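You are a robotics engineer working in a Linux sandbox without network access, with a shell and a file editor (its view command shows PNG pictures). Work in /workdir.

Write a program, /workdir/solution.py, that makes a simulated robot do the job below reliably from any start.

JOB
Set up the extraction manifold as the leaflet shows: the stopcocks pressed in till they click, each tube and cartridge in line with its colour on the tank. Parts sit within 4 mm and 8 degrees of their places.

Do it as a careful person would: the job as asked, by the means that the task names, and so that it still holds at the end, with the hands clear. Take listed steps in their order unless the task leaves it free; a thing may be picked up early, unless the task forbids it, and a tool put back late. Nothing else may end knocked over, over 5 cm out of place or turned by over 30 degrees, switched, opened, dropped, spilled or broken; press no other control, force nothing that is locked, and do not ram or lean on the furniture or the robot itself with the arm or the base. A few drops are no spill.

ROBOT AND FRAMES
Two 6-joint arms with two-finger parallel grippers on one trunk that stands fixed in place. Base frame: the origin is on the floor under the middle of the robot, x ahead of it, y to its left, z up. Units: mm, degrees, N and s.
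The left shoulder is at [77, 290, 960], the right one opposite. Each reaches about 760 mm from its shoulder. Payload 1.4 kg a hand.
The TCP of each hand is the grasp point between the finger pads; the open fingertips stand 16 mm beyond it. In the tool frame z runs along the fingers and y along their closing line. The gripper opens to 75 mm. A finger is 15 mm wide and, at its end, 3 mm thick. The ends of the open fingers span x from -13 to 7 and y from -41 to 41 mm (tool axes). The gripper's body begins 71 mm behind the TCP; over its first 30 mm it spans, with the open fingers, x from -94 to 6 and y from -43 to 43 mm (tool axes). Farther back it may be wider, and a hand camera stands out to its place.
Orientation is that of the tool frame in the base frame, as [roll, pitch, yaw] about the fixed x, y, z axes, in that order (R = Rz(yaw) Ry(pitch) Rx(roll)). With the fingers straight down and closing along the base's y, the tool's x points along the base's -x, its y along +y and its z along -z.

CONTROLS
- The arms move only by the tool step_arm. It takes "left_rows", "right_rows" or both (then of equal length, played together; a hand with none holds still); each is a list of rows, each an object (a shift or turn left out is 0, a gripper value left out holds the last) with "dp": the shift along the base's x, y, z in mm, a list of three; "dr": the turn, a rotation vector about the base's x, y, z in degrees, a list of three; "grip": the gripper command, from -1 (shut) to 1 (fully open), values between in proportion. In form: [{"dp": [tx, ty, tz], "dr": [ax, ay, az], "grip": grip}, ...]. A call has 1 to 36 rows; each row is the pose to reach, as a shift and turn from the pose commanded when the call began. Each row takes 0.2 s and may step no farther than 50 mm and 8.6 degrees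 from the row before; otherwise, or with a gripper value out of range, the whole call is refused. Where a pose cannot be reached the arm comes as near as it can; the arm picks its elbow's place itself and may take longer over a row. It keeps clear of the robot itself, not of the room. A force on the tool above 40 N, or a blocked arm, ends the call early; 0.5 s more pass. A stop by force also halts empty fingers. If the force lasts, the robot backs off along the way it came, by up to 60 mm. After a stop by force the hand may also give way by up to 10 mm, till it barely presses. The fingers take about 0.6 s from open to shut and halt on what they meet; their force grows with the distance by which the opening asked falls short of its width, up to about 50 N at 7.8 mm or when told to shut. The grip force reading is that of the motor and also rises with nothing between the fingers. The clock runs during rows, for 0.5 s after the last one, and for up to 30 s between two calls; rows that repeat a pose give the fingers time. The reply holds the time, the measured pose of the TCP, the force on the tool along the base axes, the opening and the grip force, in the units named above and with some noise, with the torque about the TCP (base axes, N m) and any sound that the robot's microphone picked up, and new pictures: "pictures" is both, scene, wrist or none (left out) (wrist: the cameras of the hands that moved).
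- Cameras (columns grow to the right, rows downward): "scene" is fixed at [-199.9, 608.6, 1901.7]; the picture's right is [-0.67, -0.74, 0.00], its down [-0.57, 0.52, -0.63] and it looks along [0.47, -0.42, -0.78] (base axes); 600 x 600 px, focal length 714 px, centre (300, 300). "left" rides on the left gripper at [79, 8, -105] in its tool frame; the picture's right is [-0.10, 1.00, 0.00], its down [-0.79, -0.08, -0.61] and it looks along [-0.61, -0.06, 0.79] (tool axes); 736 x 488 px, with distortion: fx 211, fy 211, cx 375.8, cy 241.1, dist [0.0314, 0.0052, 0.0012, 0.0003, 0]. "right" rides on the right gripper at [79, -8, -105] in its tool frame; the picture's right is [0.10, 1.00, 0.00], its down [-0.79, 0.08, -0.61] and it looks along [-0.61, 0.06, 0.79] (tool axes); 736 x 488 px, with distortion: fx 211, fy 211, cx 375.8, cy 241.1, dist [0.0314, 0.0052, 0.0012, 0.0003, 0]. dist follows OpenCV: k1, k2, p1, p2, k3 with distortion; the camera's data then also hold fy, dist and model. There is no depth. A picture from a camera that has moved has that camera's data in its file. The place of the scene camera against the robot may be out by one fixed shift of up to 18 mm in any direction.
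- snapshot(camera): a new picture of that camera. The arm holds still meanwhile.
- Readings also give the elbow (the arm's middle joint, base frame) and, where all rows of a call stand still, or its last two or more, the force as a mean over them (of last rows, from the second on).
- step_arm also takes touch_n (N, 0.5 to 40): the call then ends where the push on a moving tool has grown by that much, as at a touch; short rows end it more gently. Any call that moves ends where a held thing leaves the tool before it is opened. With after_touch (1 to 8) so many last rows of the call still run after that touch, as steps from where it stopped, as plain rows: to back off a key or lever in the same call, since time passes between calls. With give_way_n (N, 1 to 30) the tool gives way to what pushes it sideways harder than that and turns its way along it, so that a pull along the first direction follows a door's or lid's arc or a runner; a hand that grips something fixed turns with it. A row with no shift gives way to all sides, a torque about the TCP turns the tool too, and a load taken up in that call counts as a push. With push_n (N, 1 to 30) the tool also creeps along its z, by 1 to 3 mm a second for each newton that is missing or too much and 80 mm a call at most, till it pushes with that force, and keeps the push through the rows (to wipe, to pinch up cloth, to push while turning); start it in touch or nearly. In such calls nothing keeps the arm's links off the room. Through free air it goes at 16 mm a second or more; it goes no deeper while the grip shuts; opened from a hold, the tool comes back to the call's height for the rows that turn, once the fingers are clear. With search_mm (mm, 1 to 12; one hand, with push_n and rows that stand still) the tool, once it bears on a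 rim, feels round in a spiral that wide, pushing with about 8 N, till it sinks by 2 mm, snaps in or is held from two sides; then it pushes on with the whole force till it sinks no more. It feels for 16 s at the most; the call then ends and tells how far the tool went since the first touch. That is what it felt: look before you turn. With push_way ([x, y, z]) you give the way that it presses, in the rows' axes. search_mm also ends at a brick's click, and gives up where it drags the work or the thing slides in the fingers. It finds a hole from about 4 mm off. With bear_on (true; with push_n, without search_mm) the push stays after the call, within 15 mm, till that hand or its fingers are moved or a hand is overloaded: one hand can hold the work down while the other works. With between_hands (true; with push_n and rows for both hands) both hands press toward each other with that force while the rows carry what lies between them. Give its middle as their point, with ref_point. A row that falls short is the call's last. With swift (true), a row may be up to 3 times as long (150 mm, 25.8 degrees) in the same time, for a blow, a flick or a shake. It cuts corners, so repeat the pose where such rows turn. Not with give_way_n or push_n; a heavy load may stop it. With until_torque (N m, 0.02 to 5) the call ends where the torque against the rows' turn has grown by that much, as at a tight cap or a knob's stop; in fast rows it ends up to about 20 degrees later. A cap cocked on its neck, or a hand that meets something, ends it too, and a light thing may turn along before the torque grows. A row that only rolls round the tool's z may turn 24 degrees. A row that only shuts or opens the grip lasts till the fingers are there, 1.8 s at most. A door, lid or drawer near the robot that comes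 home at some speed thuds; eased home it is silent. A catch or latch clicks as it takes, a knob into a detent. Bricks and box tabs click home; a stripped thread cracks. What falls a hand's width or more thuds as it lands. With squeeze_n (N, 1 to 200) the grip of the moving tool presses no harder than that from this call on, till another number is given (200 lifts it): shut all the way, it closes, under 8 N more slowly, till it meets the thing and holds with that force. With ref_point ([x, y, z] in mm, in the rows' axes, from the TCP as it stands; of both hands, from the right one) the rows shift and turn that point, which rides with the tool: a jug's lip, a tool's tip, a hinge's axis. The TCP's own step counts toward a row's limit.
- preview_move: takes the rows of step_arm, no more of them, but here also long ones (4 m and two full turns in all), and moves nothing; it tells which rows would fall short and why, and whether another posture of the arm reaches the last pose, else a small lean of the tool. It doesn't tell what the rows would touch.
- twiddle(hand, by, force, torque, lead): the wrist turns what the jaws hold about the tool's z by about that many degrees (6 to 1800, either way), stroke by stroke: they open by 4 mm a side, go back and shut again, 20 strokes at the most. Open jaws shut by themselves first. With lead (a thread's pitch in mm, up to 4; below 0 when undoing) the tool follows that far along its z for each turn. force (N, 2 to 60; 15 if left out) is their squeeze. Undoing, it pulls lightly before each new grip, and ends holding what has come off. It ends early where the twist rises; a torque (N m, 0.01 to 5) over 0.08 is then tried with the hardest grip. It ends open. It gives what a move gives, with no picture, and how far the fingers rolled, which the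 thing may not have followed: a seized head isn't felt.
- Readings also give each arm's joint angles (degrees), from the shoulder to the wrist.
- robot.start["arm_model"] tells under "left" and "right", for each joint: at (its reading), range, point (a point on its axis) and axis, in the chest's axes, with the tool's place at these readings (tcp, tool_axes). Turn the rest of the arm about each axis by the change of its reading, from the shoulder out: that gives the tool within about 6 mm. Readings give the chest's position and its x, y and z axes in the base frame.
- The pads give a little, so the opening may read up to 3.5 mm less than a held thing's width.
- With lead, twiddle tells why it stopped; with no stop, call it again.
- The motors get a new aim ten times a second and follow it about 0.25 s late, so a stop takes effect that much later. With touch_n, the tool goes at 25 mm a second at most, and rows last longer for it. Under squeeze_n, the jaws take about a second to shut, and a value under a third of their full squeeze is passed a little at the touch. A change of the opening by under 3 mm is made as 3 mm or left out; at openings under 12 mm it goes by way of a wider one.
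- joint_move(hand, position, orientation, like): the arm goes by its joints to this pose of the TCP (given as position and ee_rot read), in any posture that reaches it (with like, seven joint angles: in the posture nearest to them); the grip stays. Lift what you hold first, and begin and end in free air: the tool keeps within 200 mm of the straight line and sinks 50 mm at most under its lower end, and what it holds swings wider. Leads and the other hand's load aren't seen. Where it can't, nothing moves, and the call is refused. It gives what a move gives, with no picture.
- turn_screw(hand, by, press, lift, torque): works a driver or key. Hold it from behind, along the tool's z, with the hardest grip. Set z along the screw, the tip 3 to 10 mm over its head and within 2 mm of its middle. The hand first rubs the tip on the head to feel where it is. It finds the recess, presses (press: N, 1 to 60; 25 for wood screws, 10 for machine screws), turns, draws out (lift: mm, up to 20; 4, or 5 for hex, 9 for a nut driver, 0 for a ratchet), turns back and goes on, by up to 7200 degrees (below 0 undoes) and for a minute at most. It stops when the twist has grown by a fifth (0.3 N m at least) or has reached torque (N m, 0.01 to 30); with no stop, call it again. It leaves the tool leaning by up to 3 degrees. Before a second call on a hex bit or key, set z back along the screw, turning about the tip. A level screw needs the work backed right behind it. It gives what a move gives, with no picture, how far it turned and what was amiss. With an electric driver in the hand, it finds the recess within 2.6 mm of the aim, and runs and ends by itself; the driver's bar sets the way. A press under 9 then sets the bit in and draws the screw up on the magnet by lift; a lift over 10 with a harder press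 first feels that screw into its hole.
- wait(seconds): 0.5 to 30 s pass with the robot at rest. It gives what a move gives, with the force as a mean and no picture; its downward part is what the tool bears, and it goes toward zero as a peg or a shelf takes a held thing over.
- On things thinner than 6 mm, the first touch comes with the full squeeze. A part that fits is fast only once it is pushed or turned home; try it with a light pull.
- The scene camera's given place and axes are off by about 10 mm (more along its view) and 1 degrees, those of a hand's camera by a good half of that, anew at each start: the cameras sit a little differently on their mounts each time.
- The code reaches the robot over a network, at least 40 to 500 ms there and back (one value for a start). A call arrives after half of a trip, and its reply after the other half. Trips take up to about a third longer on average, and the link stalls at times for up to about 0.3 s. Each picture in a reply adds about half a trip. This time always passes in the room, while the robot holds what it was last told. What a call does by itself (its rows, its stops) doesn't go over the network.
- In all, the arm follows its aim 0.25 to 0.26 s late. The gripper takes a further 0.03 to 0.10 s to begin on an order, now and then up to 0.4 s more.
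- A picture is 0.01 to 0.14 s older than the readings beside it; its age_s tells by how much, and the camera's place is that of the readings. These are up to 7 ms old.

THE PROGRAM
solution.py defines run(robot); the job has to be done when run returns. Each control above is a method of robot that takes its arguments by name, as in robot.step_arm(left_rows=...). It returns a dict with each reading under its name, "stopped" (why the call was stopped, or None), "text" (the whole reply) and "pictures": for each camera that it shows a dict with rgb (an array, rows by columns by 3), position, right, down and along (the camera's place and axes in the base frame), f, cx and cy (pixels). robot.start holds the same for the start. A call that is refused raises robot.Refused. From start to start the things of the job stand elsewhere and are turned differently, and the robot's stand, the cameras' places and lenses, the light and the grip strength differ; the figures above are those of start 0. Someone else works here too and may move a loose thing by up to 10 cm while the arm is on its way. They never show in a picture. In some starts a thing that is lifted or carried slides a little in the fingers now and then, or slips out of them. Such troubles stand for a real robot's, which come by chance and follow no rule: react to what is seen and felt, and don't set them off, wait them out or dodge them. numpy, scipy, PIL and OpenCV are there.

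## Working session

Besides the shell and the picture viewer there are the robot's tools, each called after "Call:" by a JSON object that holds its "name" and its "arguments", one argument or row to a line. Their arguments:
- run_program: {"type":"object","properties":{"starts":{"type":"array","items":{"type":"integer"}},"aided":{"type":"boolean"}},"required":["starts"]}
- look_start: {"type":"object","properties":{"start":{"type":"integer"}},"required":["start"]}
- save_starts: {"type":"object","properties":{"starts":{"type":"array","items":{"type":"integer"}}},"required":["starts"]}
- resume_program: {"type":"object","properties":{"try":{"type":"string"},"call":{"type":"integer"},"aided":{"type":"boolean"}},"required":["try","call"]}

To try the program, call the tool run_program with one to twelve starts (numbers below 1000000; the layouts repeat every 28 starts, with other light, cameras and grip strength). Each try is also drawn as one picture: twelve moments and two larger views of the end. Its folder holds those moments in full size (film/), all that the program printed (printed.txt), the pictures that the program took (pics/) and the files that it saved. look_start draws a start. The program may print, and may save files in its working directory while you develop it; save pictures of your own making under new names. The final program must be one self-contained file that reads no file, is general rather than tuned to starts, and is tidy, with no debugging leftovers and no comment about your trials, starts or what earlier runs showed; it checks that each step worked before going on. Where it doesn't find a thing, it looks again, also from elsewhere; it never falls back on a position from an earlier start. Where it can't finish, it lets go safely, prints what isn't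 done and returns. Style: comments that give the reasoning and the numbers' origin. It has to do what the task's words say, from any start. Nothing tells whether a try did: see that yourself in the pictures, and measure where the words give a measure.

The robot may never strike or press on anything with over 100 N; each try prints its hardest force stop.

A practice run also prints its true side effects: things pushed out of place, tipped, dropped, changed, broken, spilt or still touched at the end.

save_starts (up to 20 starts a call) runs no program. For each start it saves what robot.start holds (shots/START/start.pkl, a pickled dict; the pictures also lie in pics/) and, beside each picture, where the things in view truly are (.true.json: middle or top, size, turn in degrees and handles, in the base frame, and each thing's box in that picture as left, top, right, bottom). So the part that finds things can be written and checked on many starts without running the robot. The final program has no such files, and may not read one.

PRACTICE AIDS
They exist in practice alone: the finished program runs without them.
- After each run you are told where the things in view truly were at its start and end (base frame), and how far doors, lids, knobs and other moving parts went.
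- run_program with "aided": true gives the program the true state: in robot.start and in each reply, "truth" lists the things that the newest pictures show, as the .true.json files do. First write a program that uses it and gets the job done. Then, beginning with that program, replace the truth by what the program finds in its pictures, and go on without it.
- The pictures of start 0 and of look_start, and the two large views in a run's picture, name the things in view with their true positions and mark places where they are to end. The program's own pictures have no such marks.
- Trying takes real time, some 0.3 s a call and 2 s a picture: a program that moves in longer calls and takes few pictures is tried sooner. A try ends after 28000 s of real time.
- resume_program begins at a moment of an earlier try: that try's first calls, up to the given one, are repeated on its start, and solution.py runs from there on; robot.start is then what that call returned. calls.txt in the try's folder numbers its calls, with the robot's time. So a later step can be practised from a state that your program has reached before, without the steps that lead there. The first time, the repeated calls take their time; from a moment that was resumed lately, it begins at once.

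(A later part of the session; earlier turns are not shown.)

```bash
cd /workdir; cat src/c_things.py src/d_world.py | head -420
```

```text
# ---------------------------------------------------------------- the things of the job
# All sizes were measured on the parts. Each thing's origin is under its middle; as the robot sees it, its x points
# to the right and its y away. Only the make of the things is known here; where they are is found in the pictures.

TABLE = 740.0                               # the bench's nominal height; the arms' bases are measured against it
PORTS = np.array([-94, -64, -34, 34, 64, 94.0])   # labels, rack holes and lid ports, along x
SLOTS = np.arange(-100, 101, 40.0)          # the places on the two boards
MAT = 8.0                                   # a board's thickness
LABEL_Y, LABEL_Z = -42.5, 62.7
TANK_FLOOR, TANK_RIM = 8.0, 125.0
RACK_FLOOR, RACK_TOP = 6.2, 62.0
LID_SEAT, LID_UNDERSIDE, PORT_TOP = 97.0, 29.5, 46.6
COCK_ROW, COCK_FOOT, COCK_TIP, COCK_TOP = -65.0, 4.0, 8.0, 32.0
CARTRIDGE_TIP = 8.0


def tank_shape():
    """Glass gives no sure edges, so the tank is measured by its six labels and its gauge."""
    shape = Shape()
    for x in PORTS:
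        corners = np.array([x, LABEL_Y, LABEL_Z]) + np.array([(-1, 0, -1), (1, 0, -1), (1, 0, 1), (-1, 0, 1)]) * (11.4, 0, 10.45)
        for k, outward in enumerate((-Z, X, Z, -X)):
            shape.line(corners[k], corners[(k + 1) % 4], outward, -Y, Y, VIVID, 3)
        shape.box((x - 11.4, x + 11.4), (LABEL_Y, -41.5), (40, 73.1))
    shape.disc((0, -67.9, 27), 18.3, LIGHT, (X, Z))
    shape.solid([(0, y, 27) + 20 * spoke for spoke in shape.spokes(0, (X, Z)) for y in (-67.9, -42)])
    shape.box((118, 141), (-6, 6), (46, 58))
    for side in (-1, 1):
        shape.box((-118, 118), sorted((36 * side, 42 * side)), (0, TANK_RIM), opaque=False)
        shape.box(sorted((112 * side, 118 * side)), (-42, 42), (0, TANK_RIM), opaque=False)
    shape.mark(PORTS, [LABEL_Y], LABEL_Z, COLOURED)
    shape.mark([-124, 0, 124], [LABEL_Y], LABEL_Z, COLOURED, -1)
    shape.mark([-64, 64], [LABEL_Y], LABEL_Z + 24, COLOURED, -1)
    shape.mark([0], [-55], 47, BLACK)
    return shape


def rack_shape():
    shape = Shape()
    shape.box((-107.9, 107.9), (-21, 21), (RACK_TOP - 3, RACK_TOP), LIGHT, 7)
    shape.box((-107.9, 107.9), (-21, 21), (22, 26))
    shape.box((-108.1, 108.1), (-30.1, 30.1), (1.4, 6.4), LIGHT, 7)
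    shape.cylinder((RACK_TOP, 108.5), 6.9, ANY, "tb")
    for x in PORTS:
        shape.disc((x, 0, RACK_TOP), 8.65, DARK)
    shape.mark([-100, -79, -49, -20, 20, 49, 79, 100], [-15, 15], RACK_TOP, WHITE)
    shape.mark([-100, -60, -20, 20, 60, 100], [31], RACK_TOP, WHITE, -1)
    shape.mark([-122, 122], [0, 15], RACK_TOP, WHITE, -1)
    shape.mark([0], [0], 85, WHITE, -1)
    return shape


def lid_shape():
    shape = Shape()
    shape.box((-133.3, 133.3), (-45.4, 45.4), (LID_UNDERSIDE, 38), LIGHT, 4)
    shape.cylinder((38, 63.5), 11.9, DARK, "tb")
    for x in PORTS:
        shape.cylinder((38, PORT_TOP), 6, DARK, "tb", x)
        shape.disc((x, 0, PORT_TOP), 2.6, DARK)
    for x, y in grid((-126, 126), (-30, 30)):
        shape.cylinder((0, LID_UNDERSIDE), 3, x=x, y=y)
    shape.mark([-124, -62, 0, 62, 124], [-37, 37], 38, WHITE)
    shape.mark([-124, -62, 0, 62, 124], [-60, 54], 38, WHITE, -1)
    shape.mark([-146, 146], [-30, 30], 38, WHITE, -1)
    shape.mark([-6, 0, 6], [0], 55, WHITE, -1)
    return shape


def tube_board_shape():
    shape = Shape(6.1)
    shape.box((-138.9, 138.9), (-179.3, 28.8), (0, MAT), VIVID, foot=False)
    shape.box((-120.3, 120.3), (-17.3, 17.3), (MAT, MAT + 39.9), LIGHT, foot=False)
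    shape.mark([-114, -40, 40, 114], [-11], MAT + 40, WHITE)
    shape.mark([-120, -80, -40, 0, 40, 80, 120], [0], MAT + 80, COLOURED, -1)
    return shape


def cartridge_board_shape():
    shape = Shape(6.1)
    shape.box((-123.9, 123.9), (-84.7, 153.3), (0, MAT), VIVID, foot=False)
    shape.box((-118.2, 118.2), (-16, 16), (MAT, MAT + 36.1), LIGHT, foot=False)
    shape.box((-116, 116), (COCK_ROW - 11, COCK_ROW + 11), (MAT, MAT + 12.6), LIGHT, foot=False)
    shape.mark([-112, -40, 40, 112], [-10], MAT + 36, WHITE)
    shape.mark([-112, -40, 40, 112], [COCK_ROW], MAT + 12.6, WHITE)
    shape.mark([-120, -80, -40, 0, 40, 80, 120], [0], MAT + 55, COLOURED, -1)
    return shape


def tube_shape():
    shape = Shape()
    shape.cylinder((64.3, 96.5), 8.1, VIVID, "nb")
    shape.cylinder((0, 100), 8)
    shape.mark([0], [0], 76, COLOURED)
    return shape


def stopcock_shape():
    shape = Shape(3.1)
    shape.box((-1.4, 1.4), (-13.8, -8.1), (9.9, 22.9), VIVID, 1)
    shape.cylinder((COCK_TIP, COCK_TOP), 6.2, LIGHT, "t")
    shape.cylinder((0, COCK_TIP), 2.1, ANY)
    shape.disc((0, 0, COCK_TOP), 2.45, DARK)
    shape.mark([0], [-11], 17, RED)
    return shape


def cartridge_shape():
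    shape = Shape()
    shape.cylinder((39.2, 69.5), 7.9, VIVID, "nb")
    shape.cylinder((73, 75), 9.8)
    shape.disc((0, 0, 75), 9.8, LIGHT)
    shape.cylinder((CARTRIDGE_TIP, 24), 7.7, ANY)
    shape.cylinder((24, 39.2), 7.7)
    shape.cylinder((0, CARTRIDGE_TIP), 2.1, ANY)
    shape.mark([0], [0], 49, COLOURED)
    return shape


# The outline of a finger as its own camera sees it, from the outer side round the tip to the pad's far edge,
# in tool axes with y counted outward from the pad.
FINGER_OUTLINE = np.array([(7, 19.6, -45.1), (6.9, 13.4, -30.1), (6.3, 6.75, -12.5), (6.45, 3.5, 5.1), (5.85, 2.05, 15.4),
                           (4.6, -0.1, 15.5), (-5.3, -0.75, 13.4), (-27.1, 0, -11.4), (-49.15, 1.5, -36.8)])
FINGERTIP = np.array([(6.5, 0, 16), (-8, 0, 16), (6.5, 0, 11), (-11, 0, 11)])     # the corners of its last 5 mm
OPEN = 75.0


def finger_shape(width):
    shape = Shape()
    sections = [[(x, y, z) for x in (6.5, far) for y in (0, thickness)]
                for z, far, thickness in ((16, -8, 3), (5, -14, 3.6), (-12, -28, 6.8), (-62, -75, 26))]
    for side in (1, -1):
        for upper, lower in zip(sections, sections[1:]):
            shape.solid((np.array(upper + lower) + width / 2 * Y) * (1, side, 1))
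        outline = (FINGER_OUTLINE + width / 2 * Y) * (1, side, 1)
        # The outline was measured on the open hand and holds for that alone.
        for a, b, outward in zip(outline, outline[1:], [Y] * 4 + [Z, Z - 2 * Y, -Y, -Y] if width > OPEN - 1 else []):
            shape.line(a, b, outward * (1, side, 1), X, -X, DARK, 1)
    return shape


def gripper_shape():
    """The gripper behind its fingers: the body, the wrist, and the camera on its stick."""
    shape = Shape()
    shape.box((-94, 10), (-50, 50), (-90, -60))
    shape.cylinder((-210, -90), 32, x=-44)
    # The robot keeps its own parts apart as if they were stouter; and far from the TCP, a degree's error is 2 mm.
    shape.box((-99, -60), (-54, 54), (-100, -56), opaque=False)
    shape.cylinder((-260, -110), 46, x=-44, opaque=False)
    shape.box((66, 102), (-24, 24), (-140, -103), opaque=False)
    shape.box((-15, 66), (-12, 12), (-160, -122), opaque=False)
    return shape


# ---------------------------------------------------------------- what is known, and how well

class Belief:
    """All that is not known exactly, as the mean and covariance of one Kalman filter."""

    def __init__(self):
        self.mean, self.cov = np.zeros(0), np.zeros((0, 0))

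    def add(self, sigmas):
        self.cov = block_diag(self.cov, np.diag(np.square(sigmas)))
        self.mean = np.r_[self.mean, np.zeros(len(sigmas))]
        return slice(len(self.mean) - len(sigmas), len(self.mean))

    def loosen(self, slot, sigmas):
        """Adds doubt to a slot: so much to each unknown or, given rows, so much along each of them."""
        steps = np.diag(sigmas) if np.ndim(sigmas) == 1 else sigmas
        self.cov[slot, slot] += steps.T @ steps

    def pin(self, indices):
        """Takes these unknowns to be what they are now thought to be."""
        shared = self.cov[indices]
        self.cov -= shared.T @ np.linalg.solve(shared[:, indices] + 0.01 * np.eye(len(indices)), shared)

    def fade(self, slot, keep, sigmas):
        """Keeps that share of what is known of a slot and fills up with fresh doubt."""
        self.mean[slot] *= keep
        self.cov[slot] *= keep
        self.cov[:, slot] *= keep
        self.loosen(slot, np.sqrt(1 - keep ** 2) * np.array(sigmas))


class Arm:
    """Where an arm's tool and camera truly are, given its readings.

    The readings are off by a shifted base, an offset in each joint, a sag that grows with each joint's load, and a
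    small rest that changes as the arm moves. The filter learns all of these from the pictures."""

    REST = [0.6] * 3 + [0.1] * 3
    SOFTNESS = np.array([0, 0.03, 0.03, 0.35, 0.9, 0])     # degrees per N m
    STIFFNESS = np.array([200, 350, 200, 10, 10, 10])      # N m per radian by which a motor is kept from its aim
    MASSES = np.array([1.2, 0.85, 0.46, 0.35, 0.75])       # kg: upper arm, forearm, two wrist links, hand

    def __init__(self, belief, name, start):
        self.belief, self.name = belief, name
        model = start["arm_model"][name]
        self.joints = [k for k, (low, high) in enumerate(model["range"]) if high > low]
        self.zero, self.limits, points, axes = (np.array(model[key], float)[self.joints]
                                                for key in ("at", "range", "point", "axis"))
        chest = frame(start["chest position"], np.transpose(start["chest axes"]))
        self.points, self.axes = apply(chest, points), unit(axes) @ chest[:3, :3].T
        self.home = chest @ frame(model["tcp"], np.transpose(model["tool_axes"]))
        self.base = belief.add([8, 5, 8, 0.4, 1, 0.2])
        self.offsets = belief.add([1.2, 1.2, 1.2, 2.6, 1.8, 3])
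        self.softness = belief.add([0.001, 0.02, 0.02, 0.1, 0.4, 0.001])
        self.mount = belief.add([4, 4, 7, 0.5, 0.5, 0.5])
        self.rest = belief.add(self.REST)
        self.bloom = belief.add([0.15])     # pixels by which light spreads over an edge
        self.held, self.load = None, 0.0
        self.greys = []                     # the table's colour in each of its pictures
        self.reading = self.placed_for = self.last = None
        self.read(start)

    def read(self, reply):
        turn = Rotation.from_euler("xyz", reply[self.name + "_ee_rot"], degrees=True).as_rotvec(degrees=True)
        reading = pose(reply[self.name + "_position"], turn)
        if self.reading is not None:
            step = difference(reading, self.reading)
            # Gear play turns over within the first millimetres of a move; the remainder changes with the posture.
            travel = norm(step[:3]) + 4 * norm(step[3:])
            self.belief.fade(self.rest, np.exp(-0.02 - 0.2 * np.tanh(travel / 4) - travel / 150), self.REST)
        self.reading = reading
        self.angles = np.array(reply[self.name + "_joint angles"], float)[self.joints]
        self.width = reply[self.name + "_width"]
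        self.force = np.array(reply.get(self.name + "_mean force", reply[self.name + "_force"]))
        data = (reply.get("pictures") or {}).get(self.name)
        if data:
            self.lens = inverse(reading) @ frame(data["position"], np.transpose([data[k] for k in ("right", "down", "along")]))

    def links(self, angles):
        """For rows of joint angles: the tool's pose, and a point and the axis of each joint."""
        turns = pose(self.points, (angles - self.zero)[..., None] * self.axes) @ pose(-self.points)
        for k in range(1, 6):
            turns[:, k] = turns[:, k - 1] @ turns[:, k]
        axes = np.einsum("nkij,kj->nki", turns[..., :3, :3], self.axes)
        return turns[:, 5] @ self.home, np.einsum("nkij,kj->nki", turns[..., :3, :3], self.points) + turns[..., :3, 3], axes

    def torques(self, angles):
        tool, points, axes = self.links(angles)
        centres = np.concatenate([(points[:, 1:4] + points[:, 2:5]) / 2, points[:, 5:],
                                  apply(tool, [(-44, 0, -110), (0, 0, 0)])], 1)
        weights = -9.81e-3 * np.outer(np.r_[self.MASSES, self.load], Z)
        moments = np.cross(centres[:, None] - points[:, :, None], weights)
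        return np.einsum("njlk,njk,jl->nj", moments, axes, np.triu(np.ones((6, 6)), -1))

    def true_angles(self, angles):
        mean = self.belief.mean
        return angles + mean[self.offsets] + (self.SOFTNESS + mean[self.softness]) * self.torques(angles)

    def stand(self):
        return moved(pose(self.points[0]), self.belief.mean[self.base]) @ pose(-self.points[0])

    def error(self, angles):
        """What turns a read pose into the true one, at rows of joint angles."""
        return self.stand() @ self.links(self.true_angles(angles))[0] @ inverse(self.links(angles)[0])

    def place(self):
        """The tool's true pose, and its twist per unit of each unknown."""
        state = np.r_[self.belief.mean, self.angles, self.reading.ravel(), self.load].tobytes()
        if state != self.placed_for:
            angles, stand = self.angles[None], self.stand()
            _, points, axes = self.links(self.true_angles(angles))
            points, spins = apply(stand, points[0]), np.radians(axes[0] @ stand[:3, :3].T)
            T = moved(self.error(angles)[0] @ self.reading, self.belief.mean[self.rest])
            rate = np.zeros((6, len(self.belief.mean)))
            rate[:, self.base] = twists(points[0], np.eye(3))
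            rate[:, self.offsets] = np.hstack([np.cross(points, spins), spins]).T
            rate[:, self.softness] = rate[:, self.offsets] * self.torques(angles)
            rate[:, self.rest] = twists(T[:3, 3], np.eye(3))
            self.placed_for, self.placed = state, (T, rate)
        return self.placed[0].copy(), self.placed[1].copy()

    def pose(self):
        return self.place()[0]

    def camera(self):
        T, rate = self.place()
        T = T @ self.lens @ pose(*self.belief.mean[self.mount].reshape(2, 3))
        rate[:, self.mount] = twists(T[:3, 3], T)
        return T, rate

    def solve(self, goals):
        """The joint angles that bring the true tool to each goal, and by how many mm each is missed."""
        angles = np.tile(self.angles, (len(goals), 1))
        scale = np.array([1, 1, 1, 3.5, 3.5, 3.5])      # a degree counts as its arc at the hand's length
        for k in range(24):
            if k in (0, 12):
                wanted = inverse(self.error(angles)) @ goals
            tool, points, axes = self.links(angles)
            miss = difference(wanted, tool) * scale
            rate = np.concatenate([np.cross(np.radians(axes), tool[:, None, :3, 3] - points), axes], 2) * scale
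            step = np.linalg.solve(rate @ rate.swapaxes(1, 2) + 0.02 * np.eye(6), rate @ miss[..., None])[..., 0]
            step *= np.minimum(1, 20 / (np.abs(step).max(1, keepdims=True) + 1e-9))
            # Ten degrees are kept spare at each joint's ends, for steering and for a part that has swung in the fingers.
            angles = np.clip(angles + step, self.limits[:, 0] + 10, self.limits[:, 1] - 10)
        return angles, norm(miss, axis=1)

    def slack(self, goals):
        """By how many mm the arm is short of full stretch at each goal. Minus infinity beyond a joint's range."""
        angles, miss = self.solve(goals)
        tool, points, _ = self.links(angles)
        wrists = (inverse(self.error(angles)) @ goals @ inverse(tool) @ pose(points[:, 3]))[:, :3, 3]
        slack = norm(np.diff(self.points[1:4], axis=0), axis=1).sum() - norm(wrists - points[:, 1], axis=1)
        return np.where((miss < 1) | (slack < 3), slack, -np.inf)


class Thing:
    """A rigid thing that rests on the table, on another thing, or in a hand."""

    def __init__(self, world, name, shape, play=0.0):
        self.belief, self.name, self.shape = world.belief, name, shape
        self.play = play        # how many mm a touch may shift it on what it rests on
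        self.slot = self.belief.add([0.02] * 6)
        self.parent, self.local = None, np.eye(4)
        self.found = False
        self.whereabouts = []   # while it is not found: where it may be, as arguments of put
        self.small = len(shape.marks) == 1              # mostly white or clear, and told by its one coloured piece
        self.votes = np.zeros((len(shape.marks), 3))    # how blue, green and yellow its marks have looked
        world.things.append(self)

    def put(self, parent, local, sigmas):
        """Expects it at that pose on the parent, give or take that many mm and degrees along its own axes."""
        self.parent, self.local = parent, local
        self.belief.fade(self.slot, 0, sigmas)

    def turn_frame(self, turn):
        """Turns the frame of a round thing about its axis. Its doubt is much the same every way round."""
        self.local = self.local @ pose(*self.belief.mean[self.slot].reshape(2, 3)) @ turn
        self.belief.mean[self.slot] = 0
        axes = block_diag(turn[:3, :3], turn[:3, :3])
        self.belief.cov[self.slot] = axes.T @ self.belief.cov[self.slot]
        self.belief.cov[:, self.slot] = self.belief.cov[:, self.slot] @ axes

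    def loosen(self, sigmas):
        self.belief.loosen(self.slot, sigmas)

    def jolt(self):
        """Allows for a touch, which may have shifted it and all that it rests on."""
        self.loosen(self.play * np.array([1, 1, 0.1, 0.05, 0.05, 0.5]))
        if isinstance(self.parent, Thing):
            self.parent.jolt()

    def place(self):
        T, rate = self.parent.place() if self.parent else (np.eye(4), np.zeros((6, len(self.belief.mean))))
        expected = T @ self.local
        T = expected @ pose(*self.belief.mean[self.slot].reshape(2, 3))
        rate[:, self.slot] = twists(T[:3, 3], expected)
        return T, rate

    def pose(self):
        T = self.local @ pose(*self.belief.mean[self.slot].reshape(2, 3))
        return self.parent.pose() @ T if self.parent else T

    def lose(self):
        """Gives up its place. Someone may have moved it by up to 100 mm, on the table or onto a board."""
        T = self.pose()
        level = pose(np.r_[T[:2, 3], TABLE + MAT / 2], heading_of(T[:3, 0]) * Z)
        self.whereabouts.insert(0, (None, level, [55, 55, 4, 1, 1, 20]))
        self.put(None, T, [0.02] * 6)
        self.found = False

    def carrier(self):
        """The arm that it moves with, if any."""
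        return self.parent.carrier() if isinstance(self.parent, Thing) else self.parent

    def colour(self, mark=0):
        return self.votes[mark].argmax()

    def known(self):
        return self.found and (not isinstance(self.parent, Thing) or self.parent.known())


class World:
    """Fits the things' outlines to the pictures, and thereby the arms' errors too."""

    def __init__(self):
        self.belief, self.things = Belief(), []
        self.last_gripped = None
        self.random = np.random.default_rng(0)

    def obstacles(self, *but):
        """Shape and pose of all that is known, but for these things and the things of these hands."""
        return [(thing.shape, thing.pose()) for thing in self.things
                if thing.known() and thing not in but and thing.carrier() not in but]

    def hidden(self, eye, points, owners):
        """Which points, each on the thing with that index, cannot be seen from the eye."""
        hidden = np.zeros(len(points), bool)
        for index, thing in enumerate(self.things):
            if thing.known():
                back = inverse(thing.pose())
                hidden |= thing.shape.hides(apply(back, eye), apply(back, points), np.where(owners == index, -0.3, 0.5))
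        return hidden

    def outlines(self, camera, picture, things):
        """For the edge points that the camera should see: owner, place, pixel, normal, tone, and how many pixels
        each moves along its normal per mm."""
        eye, back = camera[:3, 3], inverse(camera)
        rows = [np.zeros((0, 11))]
        for thing in things:
            T = thing.pose()
            own = thing.shape.outline(apply(inverse(T), eye))
            rows.append(np.column_stack([apply(T, own[:, :3]), own[:, 3:6] @ T[:3, :3].T, own[:, 6:9] @ T[:3, :3].T,
                                         own[:, 9], np.full(len(own), self.things.index(thing))]))
        rows = np.vstack(rows)
        seen = apply(back, rows[:, :3])
        # Beyond 480 mm the parts are too few pixels wide to tell one edge from the next.
        rows = rows[(seen[:, 2] > 30) & (norm(seen, axis=1) < 480) & picture.shows(picture.pixels(seen))]
        rows = rows[~self.hidden(eye, rows[:, :3], rows[:, 10])]
        places = rows[:, :3]
        pixels = picture.pixels(apply(back, places))
        slopes = np.stack([(picture.pixels(apply(back, places + 0.1 * axis)) - pixels) / 0.1 for axis in (X, Y, Z)], 2)
        normals = unit(np.einsum("nij,nj->ni", slopes, rows[:, 3:6]))[:, ::-1] * (1, -1)
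        normals *= np.sign(np.einsum("ni,nij,nj->n", normals, slopes, rows[:, 6:9]))[:, None]
        return rows[:, 10].astype(int), places, pixels, normals, rows[:, 9].astype(int), np.einsum("ni,nij->nj", normals, slopes)

    def fit(self, arm, picture, things, prior, widest):
        """One update of the filter, iterated from the present mean with a narrowing search for each edge.
```

```bash
cd /workdir; sed -n 266,546p src/d_world.py
```

```text
    def fit(self, arm, picture, things, prior, widest):
        """One update of the filter, iterated from the present mean with a narrowing search for each edge.

        Returns the new covariance and, for each thing, how many edge points were due and how many agree."""
        belief = self.belief
        information = inverse(belief.cov)
        for narrowing in (1, 0.8, 0.55, 0.35, 0.2, 0.1, 0.1):
            camera, camera_rate = arm.camera()
            owners, places, pixels, normals, tones, slopes = self.outlines(camera, picture, things)
            total, pull, tally = information.copy(), information @ (prior - belief.mean), {}
            for index in np.unique(owners):
                thing, own = self.things[index], owners == index
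                rate = np.vstack([thing.place()[1] - camera_rate, np.eye(len(prior))[arm.bloom]])
                rows = np.column_stack([slopes[own], np.cross(places[own], slopes[own]), np.ones(own.sum())])
                doubt = np.sqrt(((rows @ (rate @ belief.cov @ rate.T)) * rows).sum(1))
                spread = np.hypot(np.minimum(1.3 * doubt, widest) * narrowing, 0.8)
                offsets, rows[:, 6] = picture.find_edges(pixels[own], normals[own], tones[own], spread)
                misses = np.nan_to_num(offsets - rows[:, 6] * belief.mean[arm.bloom], nan=1e3)
                noise = np.hypot(0.5 * spread, 0.2 * norm(slopes[own], axis=1))
                # A thing's edge points share their errors: together they count as 30 at the most.
                weights = min(1, 30 / own.sum()) / (1 + (misses / noise) ** 2 / 2) ** 2 / noise ** 2
                total += rate.T @ (rows.T * weights @ rows) @ rate
                pull += rate.T @ (rows.T @ (weights * misses))
                telling = (tones[own] == VIVID) | (not thing.small)
                tally[thing] = (telling.sum(), (np.abs(misses) < 2 * noise)[telling].sum())
            belief.mean = belief.mean + np.linalg.solve(total, pull)
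        cov = inverse(total)
        return (cov + cov.T) / 2, tally

    def doubt(self, arm, thing):
        """The shift and turn of a thing against a camera, per unit of each unknown, and their covariance."""
        T, rate = thing.place()
        rate = np.linalg.solve(twists(T[:3, 3], np.eye(3)), rate - arm.camera()[1])
        return rate, rate @ self.belief.cov @ rate.T

    def best_step(self, arm, picture, things, slot, steps, usual=np.inf):
        """Tries out steps of a slot's unknowns that are too long for the fit, which would catch on the wrong edges.

        Returns the one that suits the picture best, the less so the more it exceeds the usual length, and whether
        it does so far better than staying."""
        camera, camera_rate = arm.camera()
        _, places, pixels, normals, tones, slopes = self.outlines(camera, picture, things)
        if len(places) < 15:
            return np.zeros(6), False
        rows = np.column_stack([slopes, np.cross(places, slopes)]) @ (things[0].place()[1] - camera_rate)[:, slot]
        steps = np.vstack([np.zeros(6), steps])
        shifts = steps @ rows.T
        support = picture.support(pixels, normals, tones, shifts)
        lengths = norm(steps, axis=1)
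        best = (support - 0.1 * lengths - (lengths / usual) ** 2).argmax()
        # What is within a pixel, the fit finds by itself.
        return steps[best], support[best] > 1.2 * support[(shifts ** 2).mean(1) < 1].max() + 4

    def absorb(self, arm, picture, skip):
        """Learns from all the standing things whose outlines can be foreseen well. Returns the share of each that agrees."""
        belief, eye, shares = self.belief, arm.camera()[0][:3, 3], {}
        things = [thing for thing in self.things if thing.known() and not thing.carrier() and thing not in skip and
                  np.sqrt(np.trace(self.doubt(arm, thing)[1][:3, :3])) < 0.04 * norm(thing.pose()[:3, 3] - eye)]
        # After a long move the arm is some 2 mm, and up to 6 mm, from where it is thought to be.
        step, called_for = self.best_step(arm, picture, things, arm.rest, grid(*[np.arange(-6, 7.0)] * 3, [0], [0], [0]), 2)
        if called_for:
            belief.mean[arm.rest] += step
            belief.cov[arm.rest, arm.rest] += np.outer(step, step) / 9 + np.diag([0.4] * 3 + [0] * 3)
        prior, things = belief.mean, things + [arm.fingers]
        while True:
            belief.mean = prior
            cov, tally = self.fit(arm, picture, things, prior, 8)
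            shares.update({thing: agree / due for thing, (due, agree) in tally.items() if due >= 10})
            # What has been moved would only mislead: fit again without it.
            astray = [thing for thing in things if shares.get(thing, 1) < 0.35]
            if not astray:
                belief.cov = cov
                return shares
            things = [thing for thing in things if thing not in astray]

    def follow(self, part, arms):
        """Fits a held part to these arms' last pictures.

        A poor fit means that it has slid, or swung on touching something. Then a fan of such slips is tried as well."""
        belief, results = self.belief, []
        part.slacken(0.3)
        mean, cov, slips = belief.mean, belief.cov, part.slips()
        turns = [(swing, 0) for swing in range(-15, 16, 5)] + [(0, -4), (0, 4)] * part.keyed
        for slip in [None] + [(down, 0, *turn) for down in (0, 4, 9) for turn in turns]:
            belief.mean, belief.cov, counts = mean.copy(), cov.copy(), np.zeros(2)
            if slip:
                belief.mean[part.slot] += slip @ slips
                part.slacken(2.5, 1.5, 2)
                part.loosen([0.4, 0.4, 0.4, 1, 1, 2 * part.keyed])
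            for arm in arms:
                belief.cov, tally = self.fit(arm, arm.last, [part], belief.mean, 8)
                counts += tally.get(part, (0, 0))
            due, agree = counts
            if not slip:
                usual = due + 10
            # A slip has to fit clearly better than none, and the more so the greater it is.
            odds = 0.08 + 0.005 * np.abs(slip).sum() if slip else 0
            results.append(((agree - due / 2) / usual - odds, belief.mean, belief.cov))
            if not slip and agree > 0.7 * due:
                break
        _, belief.mean, belief.cov = max(results, key=lambda result: result[0])

    def family(self, thing):
        return [thing] + [member for child in self.things if child.parent is thing and child.found
                          for member in self.family(child)]

    def guesses(self, arm, picture, thing, count):
        """The poses within its doubt at which a thing's marks suit the picture best, in the camera's frame."""
        T, back = thing.pose(), inverse(arm.camera()[0])
        marks = [(apply(inverse(T) @ member.pose(), place), look, sign)
                 for member in self.family(thing) for place, look, sign in member.shape.marks]
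        kinds = [(look, sign) for _, look, sign in marks]
        maps = {look: cv2.GaussianBlur(picture.looks[look], (0, 0), 1.5) for look, _ in kinds}
        root = np.linalg.cholesky(self.doubt(arm, thing)[1])

        def score(draws):
            poses, total = (back @ moved(T, draws @ root.T))[:, :3], -0.002 * (draws ** 2).sum(1)
            for place, look, sign in marks:
                pixels = picture.pixels(poses @ np.r_[place, 1])
                column, row = np.clip(pixels.round(), 0, picture.size - 1).astype(int).T
                total += sign * np.where(picture.shows(pixels), maps[look][row, column], 0.3) / kinds.count((look, sign)) ** 0.5
            return total

        draws = self.random.uniform(-2, 2, (count, 6))
        draws = draws[np.argsort(-score(draws))[:600]]
        # Each of the best climbs by itself, so that a row's likeness to itself one place on cannot win.
        for size in np.geomspace(8, 1, 12):
            trials = draws + self.random.normal(size=(12,) + draws.shape) * np.minimum(
                size * np.array([1, 1, 1, 0.5, 0.5, 0.5]) / np.diag(root), 0.5) * (np.arange(12) > 0)[:, None, None]
            scores = score(trials.reshape(-1, 6)).reshape(12, -1)
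            draws = trials[scores.argmax(0), np.arange(len(draws))]
        steps, best = (draws @ root.T)[np.argsort(-scores.max(0))], []
        while len(steps) and len(best) < 3:
            best.append(back @ moved(T, steps[0]))
            steps = steps[norm((steps - steps[0]) * (1, 1, 0.3, 0.3, 0.3, 1), axis=1) > 10]
        return best

    def search(self, arm, picture, thing, count=150000):
        """Looks for a thing anywhere within its doubt. Returns whether it was found."""
        belief, was_found = self.belief, thing.found
        prior, results = belief.mean, []
        thing.found = True
        for guess in self.guesses(arm, picture, thing, count):
            belief.mean = prior
            for _ in range(3):
                rate, cov = self.doubt(arm, thing)
                belief.mean = belief.mean + belief.cov @ rate.T @ np.linalg.solve(
                    cov, difference(arm.camera()[0] @ guess, thing.pose()))
            # The marks place it to within some 5 mm; its edges do the rest.
            for size in (5, 3, 2, 1):
                steps = self.random.normal(size=(3000, 6)) * size * (1, 1, 1, 0.4, 0.4, 0.4)
                belief.mean[thing.slot] += self.best_step(arm, picture, self.family(thing), thing.slot, steps)[0]
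            cov, tally = self.fit(arm, picture, self.family(thing), prior, 2.5)
            due, agree = np.sum([(0, 0)] + list(tally.values()), 0)
            results.append((agree - (0.4 * due + 2 if thing.small else 0.55 * due + 8), belief.mean, cov))
        surplus, mean, cov = max(results, key=lambda result: result[0])
        belief.mean, belief.cov, thing.found = (mean, cov, True) if surplus > 0 else (prior, belief.cov, was_found)
        return surplus > 0

    def seek(self, arm, picture, thing):
        """Searches round a thing's place or, if that is not known, at each of its whereabouts."""
        if thing.found:
            return self.search(arm, picture, thing)
        for place in thing.whereabouts:
            thing.put(*place)
            if self.search(arm, picture, thing):
                return True
        return False

    def see(self, arm, data):
        picture, back = Picture(data), inverse(arm.camera()[0])
        table = apply(back, grid(np.arange(330, 660, 15.0), np.arange(-400, 450, 15.0), [TABLE]))
        pixels = picture.pixels(table)
        pixels = pixels[picture.shows(pixels) & (table[:, 2] > 0)]
        if len(pixels) > 100 or not arm.greys:
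            arm.greys.append(np.median(picture.sample(pixels[None])[0], 0))
        # The exposure changes from picture to picture, the cast does not. The boards are as red as the table.
        picture.classify(np.median([grey / grey[0] for grey in arm.greys], 0) * arm.greys[-1][0])
        return picture

    def read_marks(self, arm, picture):
        """Notes the colours of the labels and the bands. Returns for each small part in view whether its colour shows."""
        camera, shown = arm.camera()[0], {}
        marks = [(thing, index, look, apply(thing.pose(), place)) for thing in self.things if thing.known()
                 for index, (place, look, sign) in enumerate(thing.shape.marks) if sign > 0 and look in (RED, COLOURED)]
        places = np.reshape([mark[3] for mark in marks], (-1, 3))
        pixels = picture.pixels(apply(inverse(camera), places))
        # The marks lie inside their parts, so the line of sight is tested from 10 mm beside them on.
        sights = camera[:3, 3] - places
        nearer = places + 10 * sights / norm(sights * (1, 1, 0.35), axis=1, keepdims=True)
        clear = picture.shows(pixels) & ~self.hidden(camera[:3, 3], nearer, np.full(len(places), -1))
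        for k in np.flatnonzero(clear):
            (thing, index, look, place), (column, row) = marks[k], pixels[k].round().astype(int)
            red, green, blue = picture.rgb[row, column]
            # Yellow has half a lead in green and green half a lead in yellow, so the greatest lead tells all three.
            leads = np.array([2 * blue - red - green, 2 * green - red - blue, red + green - 2 * blue])
            thing.votes[index] += leads / (red + green + blue + 40) * (150 / norm(place - camera[:3, 3])) ** 2
            if thing.small:
                shown[thing] = picture.looks[look if look == RED else thing.colour(),
                                             row - 2:row + 3, column - 2:column + 3].max() > 0.7
        return shown


class Hunt:
    """The search for a small part that has fallen and may lie any way up, in all the pictures taken since."""

    def __init__(self, world, part, spot):
        self.world, self.part, self.views = world, part, []
        (self.mark, look, _), = part.shape.marks
        self.look = look if look == RED else part.colour()
        # From the bench's front edge to the leaflet, and up to the top of the lid.
        self.places = grid(np.arange(280, 650, 4.0), spot[1] + np.arange(-280, 281, 4.0), TABLE + np.arange(2, 160, 4.0))

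    def add(self, picture, camera):
        """Maps what is pale and what has the part's colour: above 0 in small patches, below 0 where there is none,
        and 0 in large areas and wherever something known may account for it or hide it."""
        # A tube's milky glass is but a third lighter than the table.
        pale = np.clip(((picture.rgb / picture.GREY).min(2) - 1.1) / 0.3, 0, 1)
        looks = [cv2.GaussianBlur(look, (0, 0), 1) for look in (pale, picture.looks[self.look])]
        # One piece of the part may hide the other, so neither look speaks against the other.
        pale, colour = (look - 0.6 * cv2.GaussianBlur(look, (0, 0), 15) - 0.4 * (1 - other * (1 - look))
                        for look, other in (looks, looks[::-1]))
        for shape, T in self.world.obstacles():
            coloured = any(look <= COLOURED and sign > 0 for _, look, sign in shape.marks)
            for hull, _, opaque in shape.solids:
                seen = apply(inverse(camera) @ T, hull.points)
                if opaque and apply(T, hull.points)[:, 2].max() > TABLE + MAT + 3 and seen[:, 2].min() > 20:
                    outline = cv2.convexHull(picture.pixels(seen).round().astype(np.int32))
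                    mask = cv2.dilate(cv2.fillConvexPoly(np.zeros(pale.shape, np.uint8), outline, 1), None) > 0
                    # A colour in front of something white still counts.
                    pale[mask], colour[mask] = 0, 0 if coloured else colour[mask].clip(0)
        self.views.append((picture, camera, np.array([pale, colour])))

    def readings(self, places, layers):
        """For each view, its eye and what its maps have at these places: layer 0 for pale, 1 for the colour."""
        for picture, camera, maps in self.views:
            pixels = picture.pixels(apply(inverse(camera), places))
            column, row = np.moveaxis(np.clip(pixels.round(), 0, picture.size - 1).astype(int), -1, 0)
            yield camera[:3, 3], picture.shows(pixels) * maps[layers, row, column]

    def score(self, poses, count):
        """How much of the maps the part would cover in these poses, reckoned on so many patches of it."""
        shape = self.part.shape
        points, normals, solids = shape.patches(count, self.world.random)
        places, layers = apply(poses, points), (solids == 0).astype(int)
        # A patch counts by the area that it turns to the eye. The coloured piece counts as much as all the rest.
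        cover = sum(values * (unit(apply(inverse(poses), [eye]))[:, 0] @ normals.T).clip(0)
                    for eye, values in self.readings(places, layers)) @ (1 / np.bincount(layers)[layers]) / len(self.views)
        # The true pose covers some 0.2. Beside that: it rests on something, most likely it lies low and level, and it
        # hardly stands on its head.
        return (cover - 0.004 * self.unrest(poses) - 0.0002 * (places[..., 2].mean(1) - TABLE)
                + 0.01 * np.exp(-(poses[:, 2, 2] / 0.1) ** 2) - 0.04 * (poses[:, 2, 2] < -0.6))

    def unrest(self, poses):
        """By how many mm the part's two halves hang in the air or stick in something. Upright, it needs only its foot."""
        # It is taken as a row of balls along its axis.
        spine = np.outer(np.linspace(2, self.part.shape.corners()[:, 2].max() - 6, 12), Z)
        gaps = distances(poses, spine, self.world.obstacles(), 18) + self.part.shape.distance(spine, 1)
        lower, upper = (np.abs(half.min(1)) - 0.7 for half in np.split(gaps, 2, axis=1))
        return lower.clip(0) + upper.clip(0) * (5 * norm(poses[:, :2, 2], axis=1)).clip(max=1)

    def climb(self, poses, size):
        """Ever fewer of these poses of the part's mark climb by ever smaller random steps. Returns the top and its score."""
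        for count, size in zip(np.geomspace(len(poses), 10, 20).astype(int), np.geomspace(size, 1.5, 20)):
            steps = self.world.random.normal(size=(int(60 / count ** 0.5) + 2, count, 6)) * size * (0.13, 0.13, 0.13, 1, 1, 1)
            steps[0] = 0
            trials = moved(poses[:count], steps)
            scores = self.score(trials.reshape(-1, 4, 4) @ pose(-self.mark), int(4000 / count ** 0.5)).reshape(-1, count)
            poses = trials[scores.argmax(0), np.arange(count)][np.argsort(-scores.max(0))]
        return poses[0], self.score(poses[:1] @ pose(-self.mark), 20000)[0]

    def best(self):
        """Its likeliest pose, or None. The climb begins where lines of sight to its colour meet."""
        random, colour = self.world.random, sum(values for _, values in self.readings(self.places, 1))
        places = self.places[np.argsort(-colour)[:min((colour > 0.6).sum(), 1000)]]
        if not len(places):
            return None
        T, _ = self.climb(pose(random.choice(places, 3000), Rotation.random(3000, random).as_rotvec(degrees=True)), 24)
        # End for end it looks much the same, so both ways round get a climb of their own.
        tops = [self.climb(T @ pose(degrees=np.outer([turn] * 60, Y)), 12) for turn in (0, 180)]
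        return max(tops, key=lambda top: top[1])[0] @ pose(-self.mark)
```

```bash
cd /workdir; cat src/e_hand.py
```

```text
# ---------------------------------------------------------------- moving the hands

def hand_pose(position, heading, tilt):
    """The tool with its fingers leaning from straight down by tilt toward heading, and closing level."""
    return pose(position, np.multiply.outer(heading, Z)) @ pose(degrees=np.multiply.outer(180 - np.array(tilt), Y))


def between(start, end, spacing):
    """Poses along the straight way from start to end, at most that many mm, or a quarter as many degrees, apart."""
    step = difference(end, start)
    count = int(max(norm(step[:3]), 4 * norm(step[3:])) / spacing) + 1
    return moved(start, np.outer(np.arange(1, count + 1) / count, step))


class Hand(Arm):
    """An arm that moves its true tool, as the filter knows it, and keeps off the things that are known."""

    # A straight elbow has to swing far for a millimetre, which jerks the hand. This much slack keeps it bent by 28 degrees.
    SLACK = 16

    def __init__(self, robot, world, name):
        super().__init__(world.belief, name, robot.start)
        self.robot, self.world = robot, world
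        self.side = 1 if name == "left" else -1
        self.other, self.calibrated = None, False
        self.fingers = Thing(world, "fingers", finger_shape(self.width))
        self.gripper = Thing(world, "gripper", gripper_shape())
        for part in (self.fingers, self.gripper):
            part.parent, part.found = self, True
        self.finger_skin, self.gripper_skin = finger_shape(0.02).skin(4), self.gripper.shape.skin(14)

    def send(self, steps, width=None, **options):
        grip = {} if width is None else {"grip": float(np.clip(2 * width / OPEN - 1, -1, 1))}
        rows = [{"dp": step[:3].tolist(), "dr": step[3:].tolist(), **grip} for step in np.array(steps, float)]
        reply = self.robot.step_arm(**{self.name + "_rows": rows}, **options)
        for hand in (self, self.other):
            hand.read(reply)
        self.fingers.shape = finger_shape(self.width)
        part = self.held
        if part and self.width < part.girth / 2:
            self.held, self.load = None, 0
            part.lose()
            raise Setback(f"the {part.name} has slipped out of the fingers")
        # A sound is told with the next reply, which may be to a call of the other hand.
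        if self.world.last_gripped and any(sound in str(reply.get("heard")) for sound in ("snap", "click")):
            self.world.last_gripped.clicked = True
        return reply

    def grip(self, width, **options):
        return self.send(np.zeros((2, 6)), width, **options)

    def steps_to(self, goals):
        """The rows that lead to these true poses. They count from the reading, so the arm's present sag is kept."""
        readings = inverse(self.error(self.solve(goals)[0])) @ moved(goals, -self.belief.mean[self.rest])
        return difference(readings, self.reading)

    def eased(self, goal):
        """The goal, or if that would stretch the arm too far, the goal leant back about the held part's foot."""
        foot = pose((inverse(self.pose()) @ self.held.pose())[:3, 3]) if self.held else np.eye(4)
        axis = unit(np.cross(goal[:3, 3] - self.points[0], Z))
        for _ in range(3):
            lack = self.SLACK - self.slack(goal[None])[0]
            # The wrist is some 260 mm from the foot, so a degree gains 4.5 mm.
            if 0.5 < lack < np.inf:
                goal = moved(goal @ foot, np.r_[0, 0, 0, axis * lack / 4.5]) @ inverse(foot)
        return goal

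    def go(self, goal, pace=25, **options):
        """Straight to a pose, at that many mm a row."""
        goal = self.eased(goal)
        while True:
            way = between(self.pose(), goal, pace)
            if self.send(self.steps_to(way[:36]), **options)["stopped"]:
                raise Setback(f"the {self.name} hand has met something on its way")
            if len(way) <= 36:
                return

    def nudge(self, T, step):
        """Shifts and turns the pose T, which rides with the tool. Two more rows let the joints stop creeping."""
        steps = self.steps_to(between(self.pose(), self.eased(moved(T, step) @ inverse(T) @ self.pose()), 5))
        if self.send(np.vstack([steps, steps[-1], steps[-1]]))["stopped"]:
            raise Setback(f"the {self.name} hand is blocked")

    def settle(self, goal, within):
        """The joints stick and slip by about 1 mm, so this repeats small moves till one of them ends near enough."""
        force = self.force
        for _ in range(6):
            step = difference(self.eased(goal), self.pose())
            # The joints' friction changes the force's reading by some 5 N. A change of 12 N is a push on something.
            if (norm(step[:2]) < within and abs(step[2]) < 1 + within and norm(step[3:]) < 0.5 + within / 2
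                    or norm(self.force - force) > 12):
                return
            self.nudge(self.pose(), 0.7 * step)

    def press(self, most):
        """Pushes straight down, harder and harder till the held part clicks in or that force is reached, and eases off.

        The wrist is twenty times as soft as the elbow, so a hand that is just sent lower pushes along its slant and
        tips the tank. Instead each joint is aimed off by what its share of an upright force takes."""
        angles, (tool, points, axes) = self.angles, self.links(self.angles[None])
        give = np.degrees(np.cross(axes[0], tool[0, :3, 3] - points[0]) / 1000 / self.STIFFNESS[:, None])
        offsets, demand = [np.zeros(6)], np.zeros(3)
        for force in np.arange(0, most, 2.0):
            demand += 2 * Z + (0.2, 0.2, 0.4) * (force * Z - self.force)
            offset = difference(self.links((angles - give @ demand)[None])[0][0], tool[0])
            # With its aim 140 mm or 30 degrees away the arm counts as blocked, and at 40 N it stops.
            share = max(norm(offset[:3]) / 130, norm(offset[3:]) / 28, 1)
            step = difference(moved(tool[0], offset / share), moved(tool[0], offsets[-1]))
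            reply = self.send(np.outer([1 / 3, 2 / 3, 1, 1, 1], step))
            if reply["stopped"]:
                return
            # An aim that the arm has not taken up must not be undone.
            if "out of reach" in reply["text"]:
                break
            offsets.append(offset / share)
            if self.held.clicked or share > 1 or norm(self.force) > 34:
                break
        self.send(difference(moved(tool[0], offsets[::-1] + offsets[:1]), moved(tool[0], offsets[-1])))

    def skin(self, width):
        apart = np.sign(self.finger_skin[:, 1:2]) * width / 2 * Y
        return np.vstack([self.finger_skin + apart, self.gripper_skin])

    def travel(self, goal, width=None, descend=True):
        """Straight, or else up, across and down: the lowest way on which hand and load pass everything by 15 mm."""
        here, obstacles = self.pose(), self.world.obstacles(self)
        points = self.skin(max(self.width, width or 0))
        if self.held:
            points = np.vstack([points, apply(inverse(here) @ self.held.pose(), self.held.shape.skin(12))])
        for level in min(here[2, 3], goal[2, 3]) + np.arange(0, 400, 12):
            up, over = (self.eased(raised(T, max(level - T[2, 3], 0))) for T in (here, goal))
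            way = np.concatenate([up[None], between(up, over, 15)])
            room = clearance(way, points, obstacles, 15)
            # Where an end of it lies between things, the way may narrow toward that end, down to 6 mm.
            needs = [max(room[end] - 1, 6) + 0.25 * norm(way[:, :3, 3] - way[end, :3, 3], axis=1) for end in (0, -1)]
            if (room >= np.minimum(np.minimum(*needs), 15)).all():
                break
        else:
            raise Setback(f"the {self.name} hand finds no free way")
        for leg, grip in ((up, None), (over, width), (goal if descend else over, None)):
            if norm(difference(leg, self.pose())) > 5 or grip:
                self.go(leg, width=grip)

    def opening(self, part, span, T):
        """The opening that leaves the fingers most room at T, toward that span of the part and toward all else."""
        obstacles = self.world.obstacles(self, part)
        return span + 2 * max((3.5, 5, 6.5, 8), key=lambda gap: (
            clearance(T[None], self.skin(span + 2 * gap), obstacles, gap)[0] + gap / 4))

    def let_go(self, part):
        """Opens the fingers and draws them 40 mm back along themselves.

        That way is as free as the grasp was. Going up, they might catch under a cartridge's rim."""
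        self.grip(self.opening(part, part.girth, self.pose()))
        self.go(self.pose() @ pose(-40 * Z), 6)

    def picture(self):
        self.last = self.world.see(self, self.send(np.zeros((1, 6)), pictures="wrist")["pictures"][self.name])
        return self.last

    def look(self, *sought):
        """Takes a picture, searches it for the sought things, and learns from all that it shows.

        Returns for each thing in view the share of its outline that is borne out."""
        picture, world = self.picture(), self.world
        found = [thing for thing in sought if world.seek(self, picture, thing)]
        shares = world.absorb(self, picture, skip=[member for thing in found for member in world.family(thing)])
        # The small parts show few edges; their colour in its place proves as much.
        for part, shown in world.read_marks(self, picture).items():
            shares[part] = max(shares.get(part, 0), int(shown))
        return shares | dict.fromkeys(found, 1)

    def calibrate(self):
        """Finds the camera's true mount from the outline of the open fingers. Returns whether it has."""
        picture, prior = self.picture(), self.belief.mean
        for shift in grid((0, -6, 6), (0, -6, 6)):
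            self.belief.mean = prior.copy()
            self.belief.mean[self.mount][:2] += shift
            cov, tally = self.world.fit(self, picture, [self.fingers], prior, 10)
            due, agree = tally[self.fingers]
            if agree > 0.85 * due:
                self.belief.cov, self.calibrated = cov, True
                return True
        self.belief.mean = prior
        return False
```

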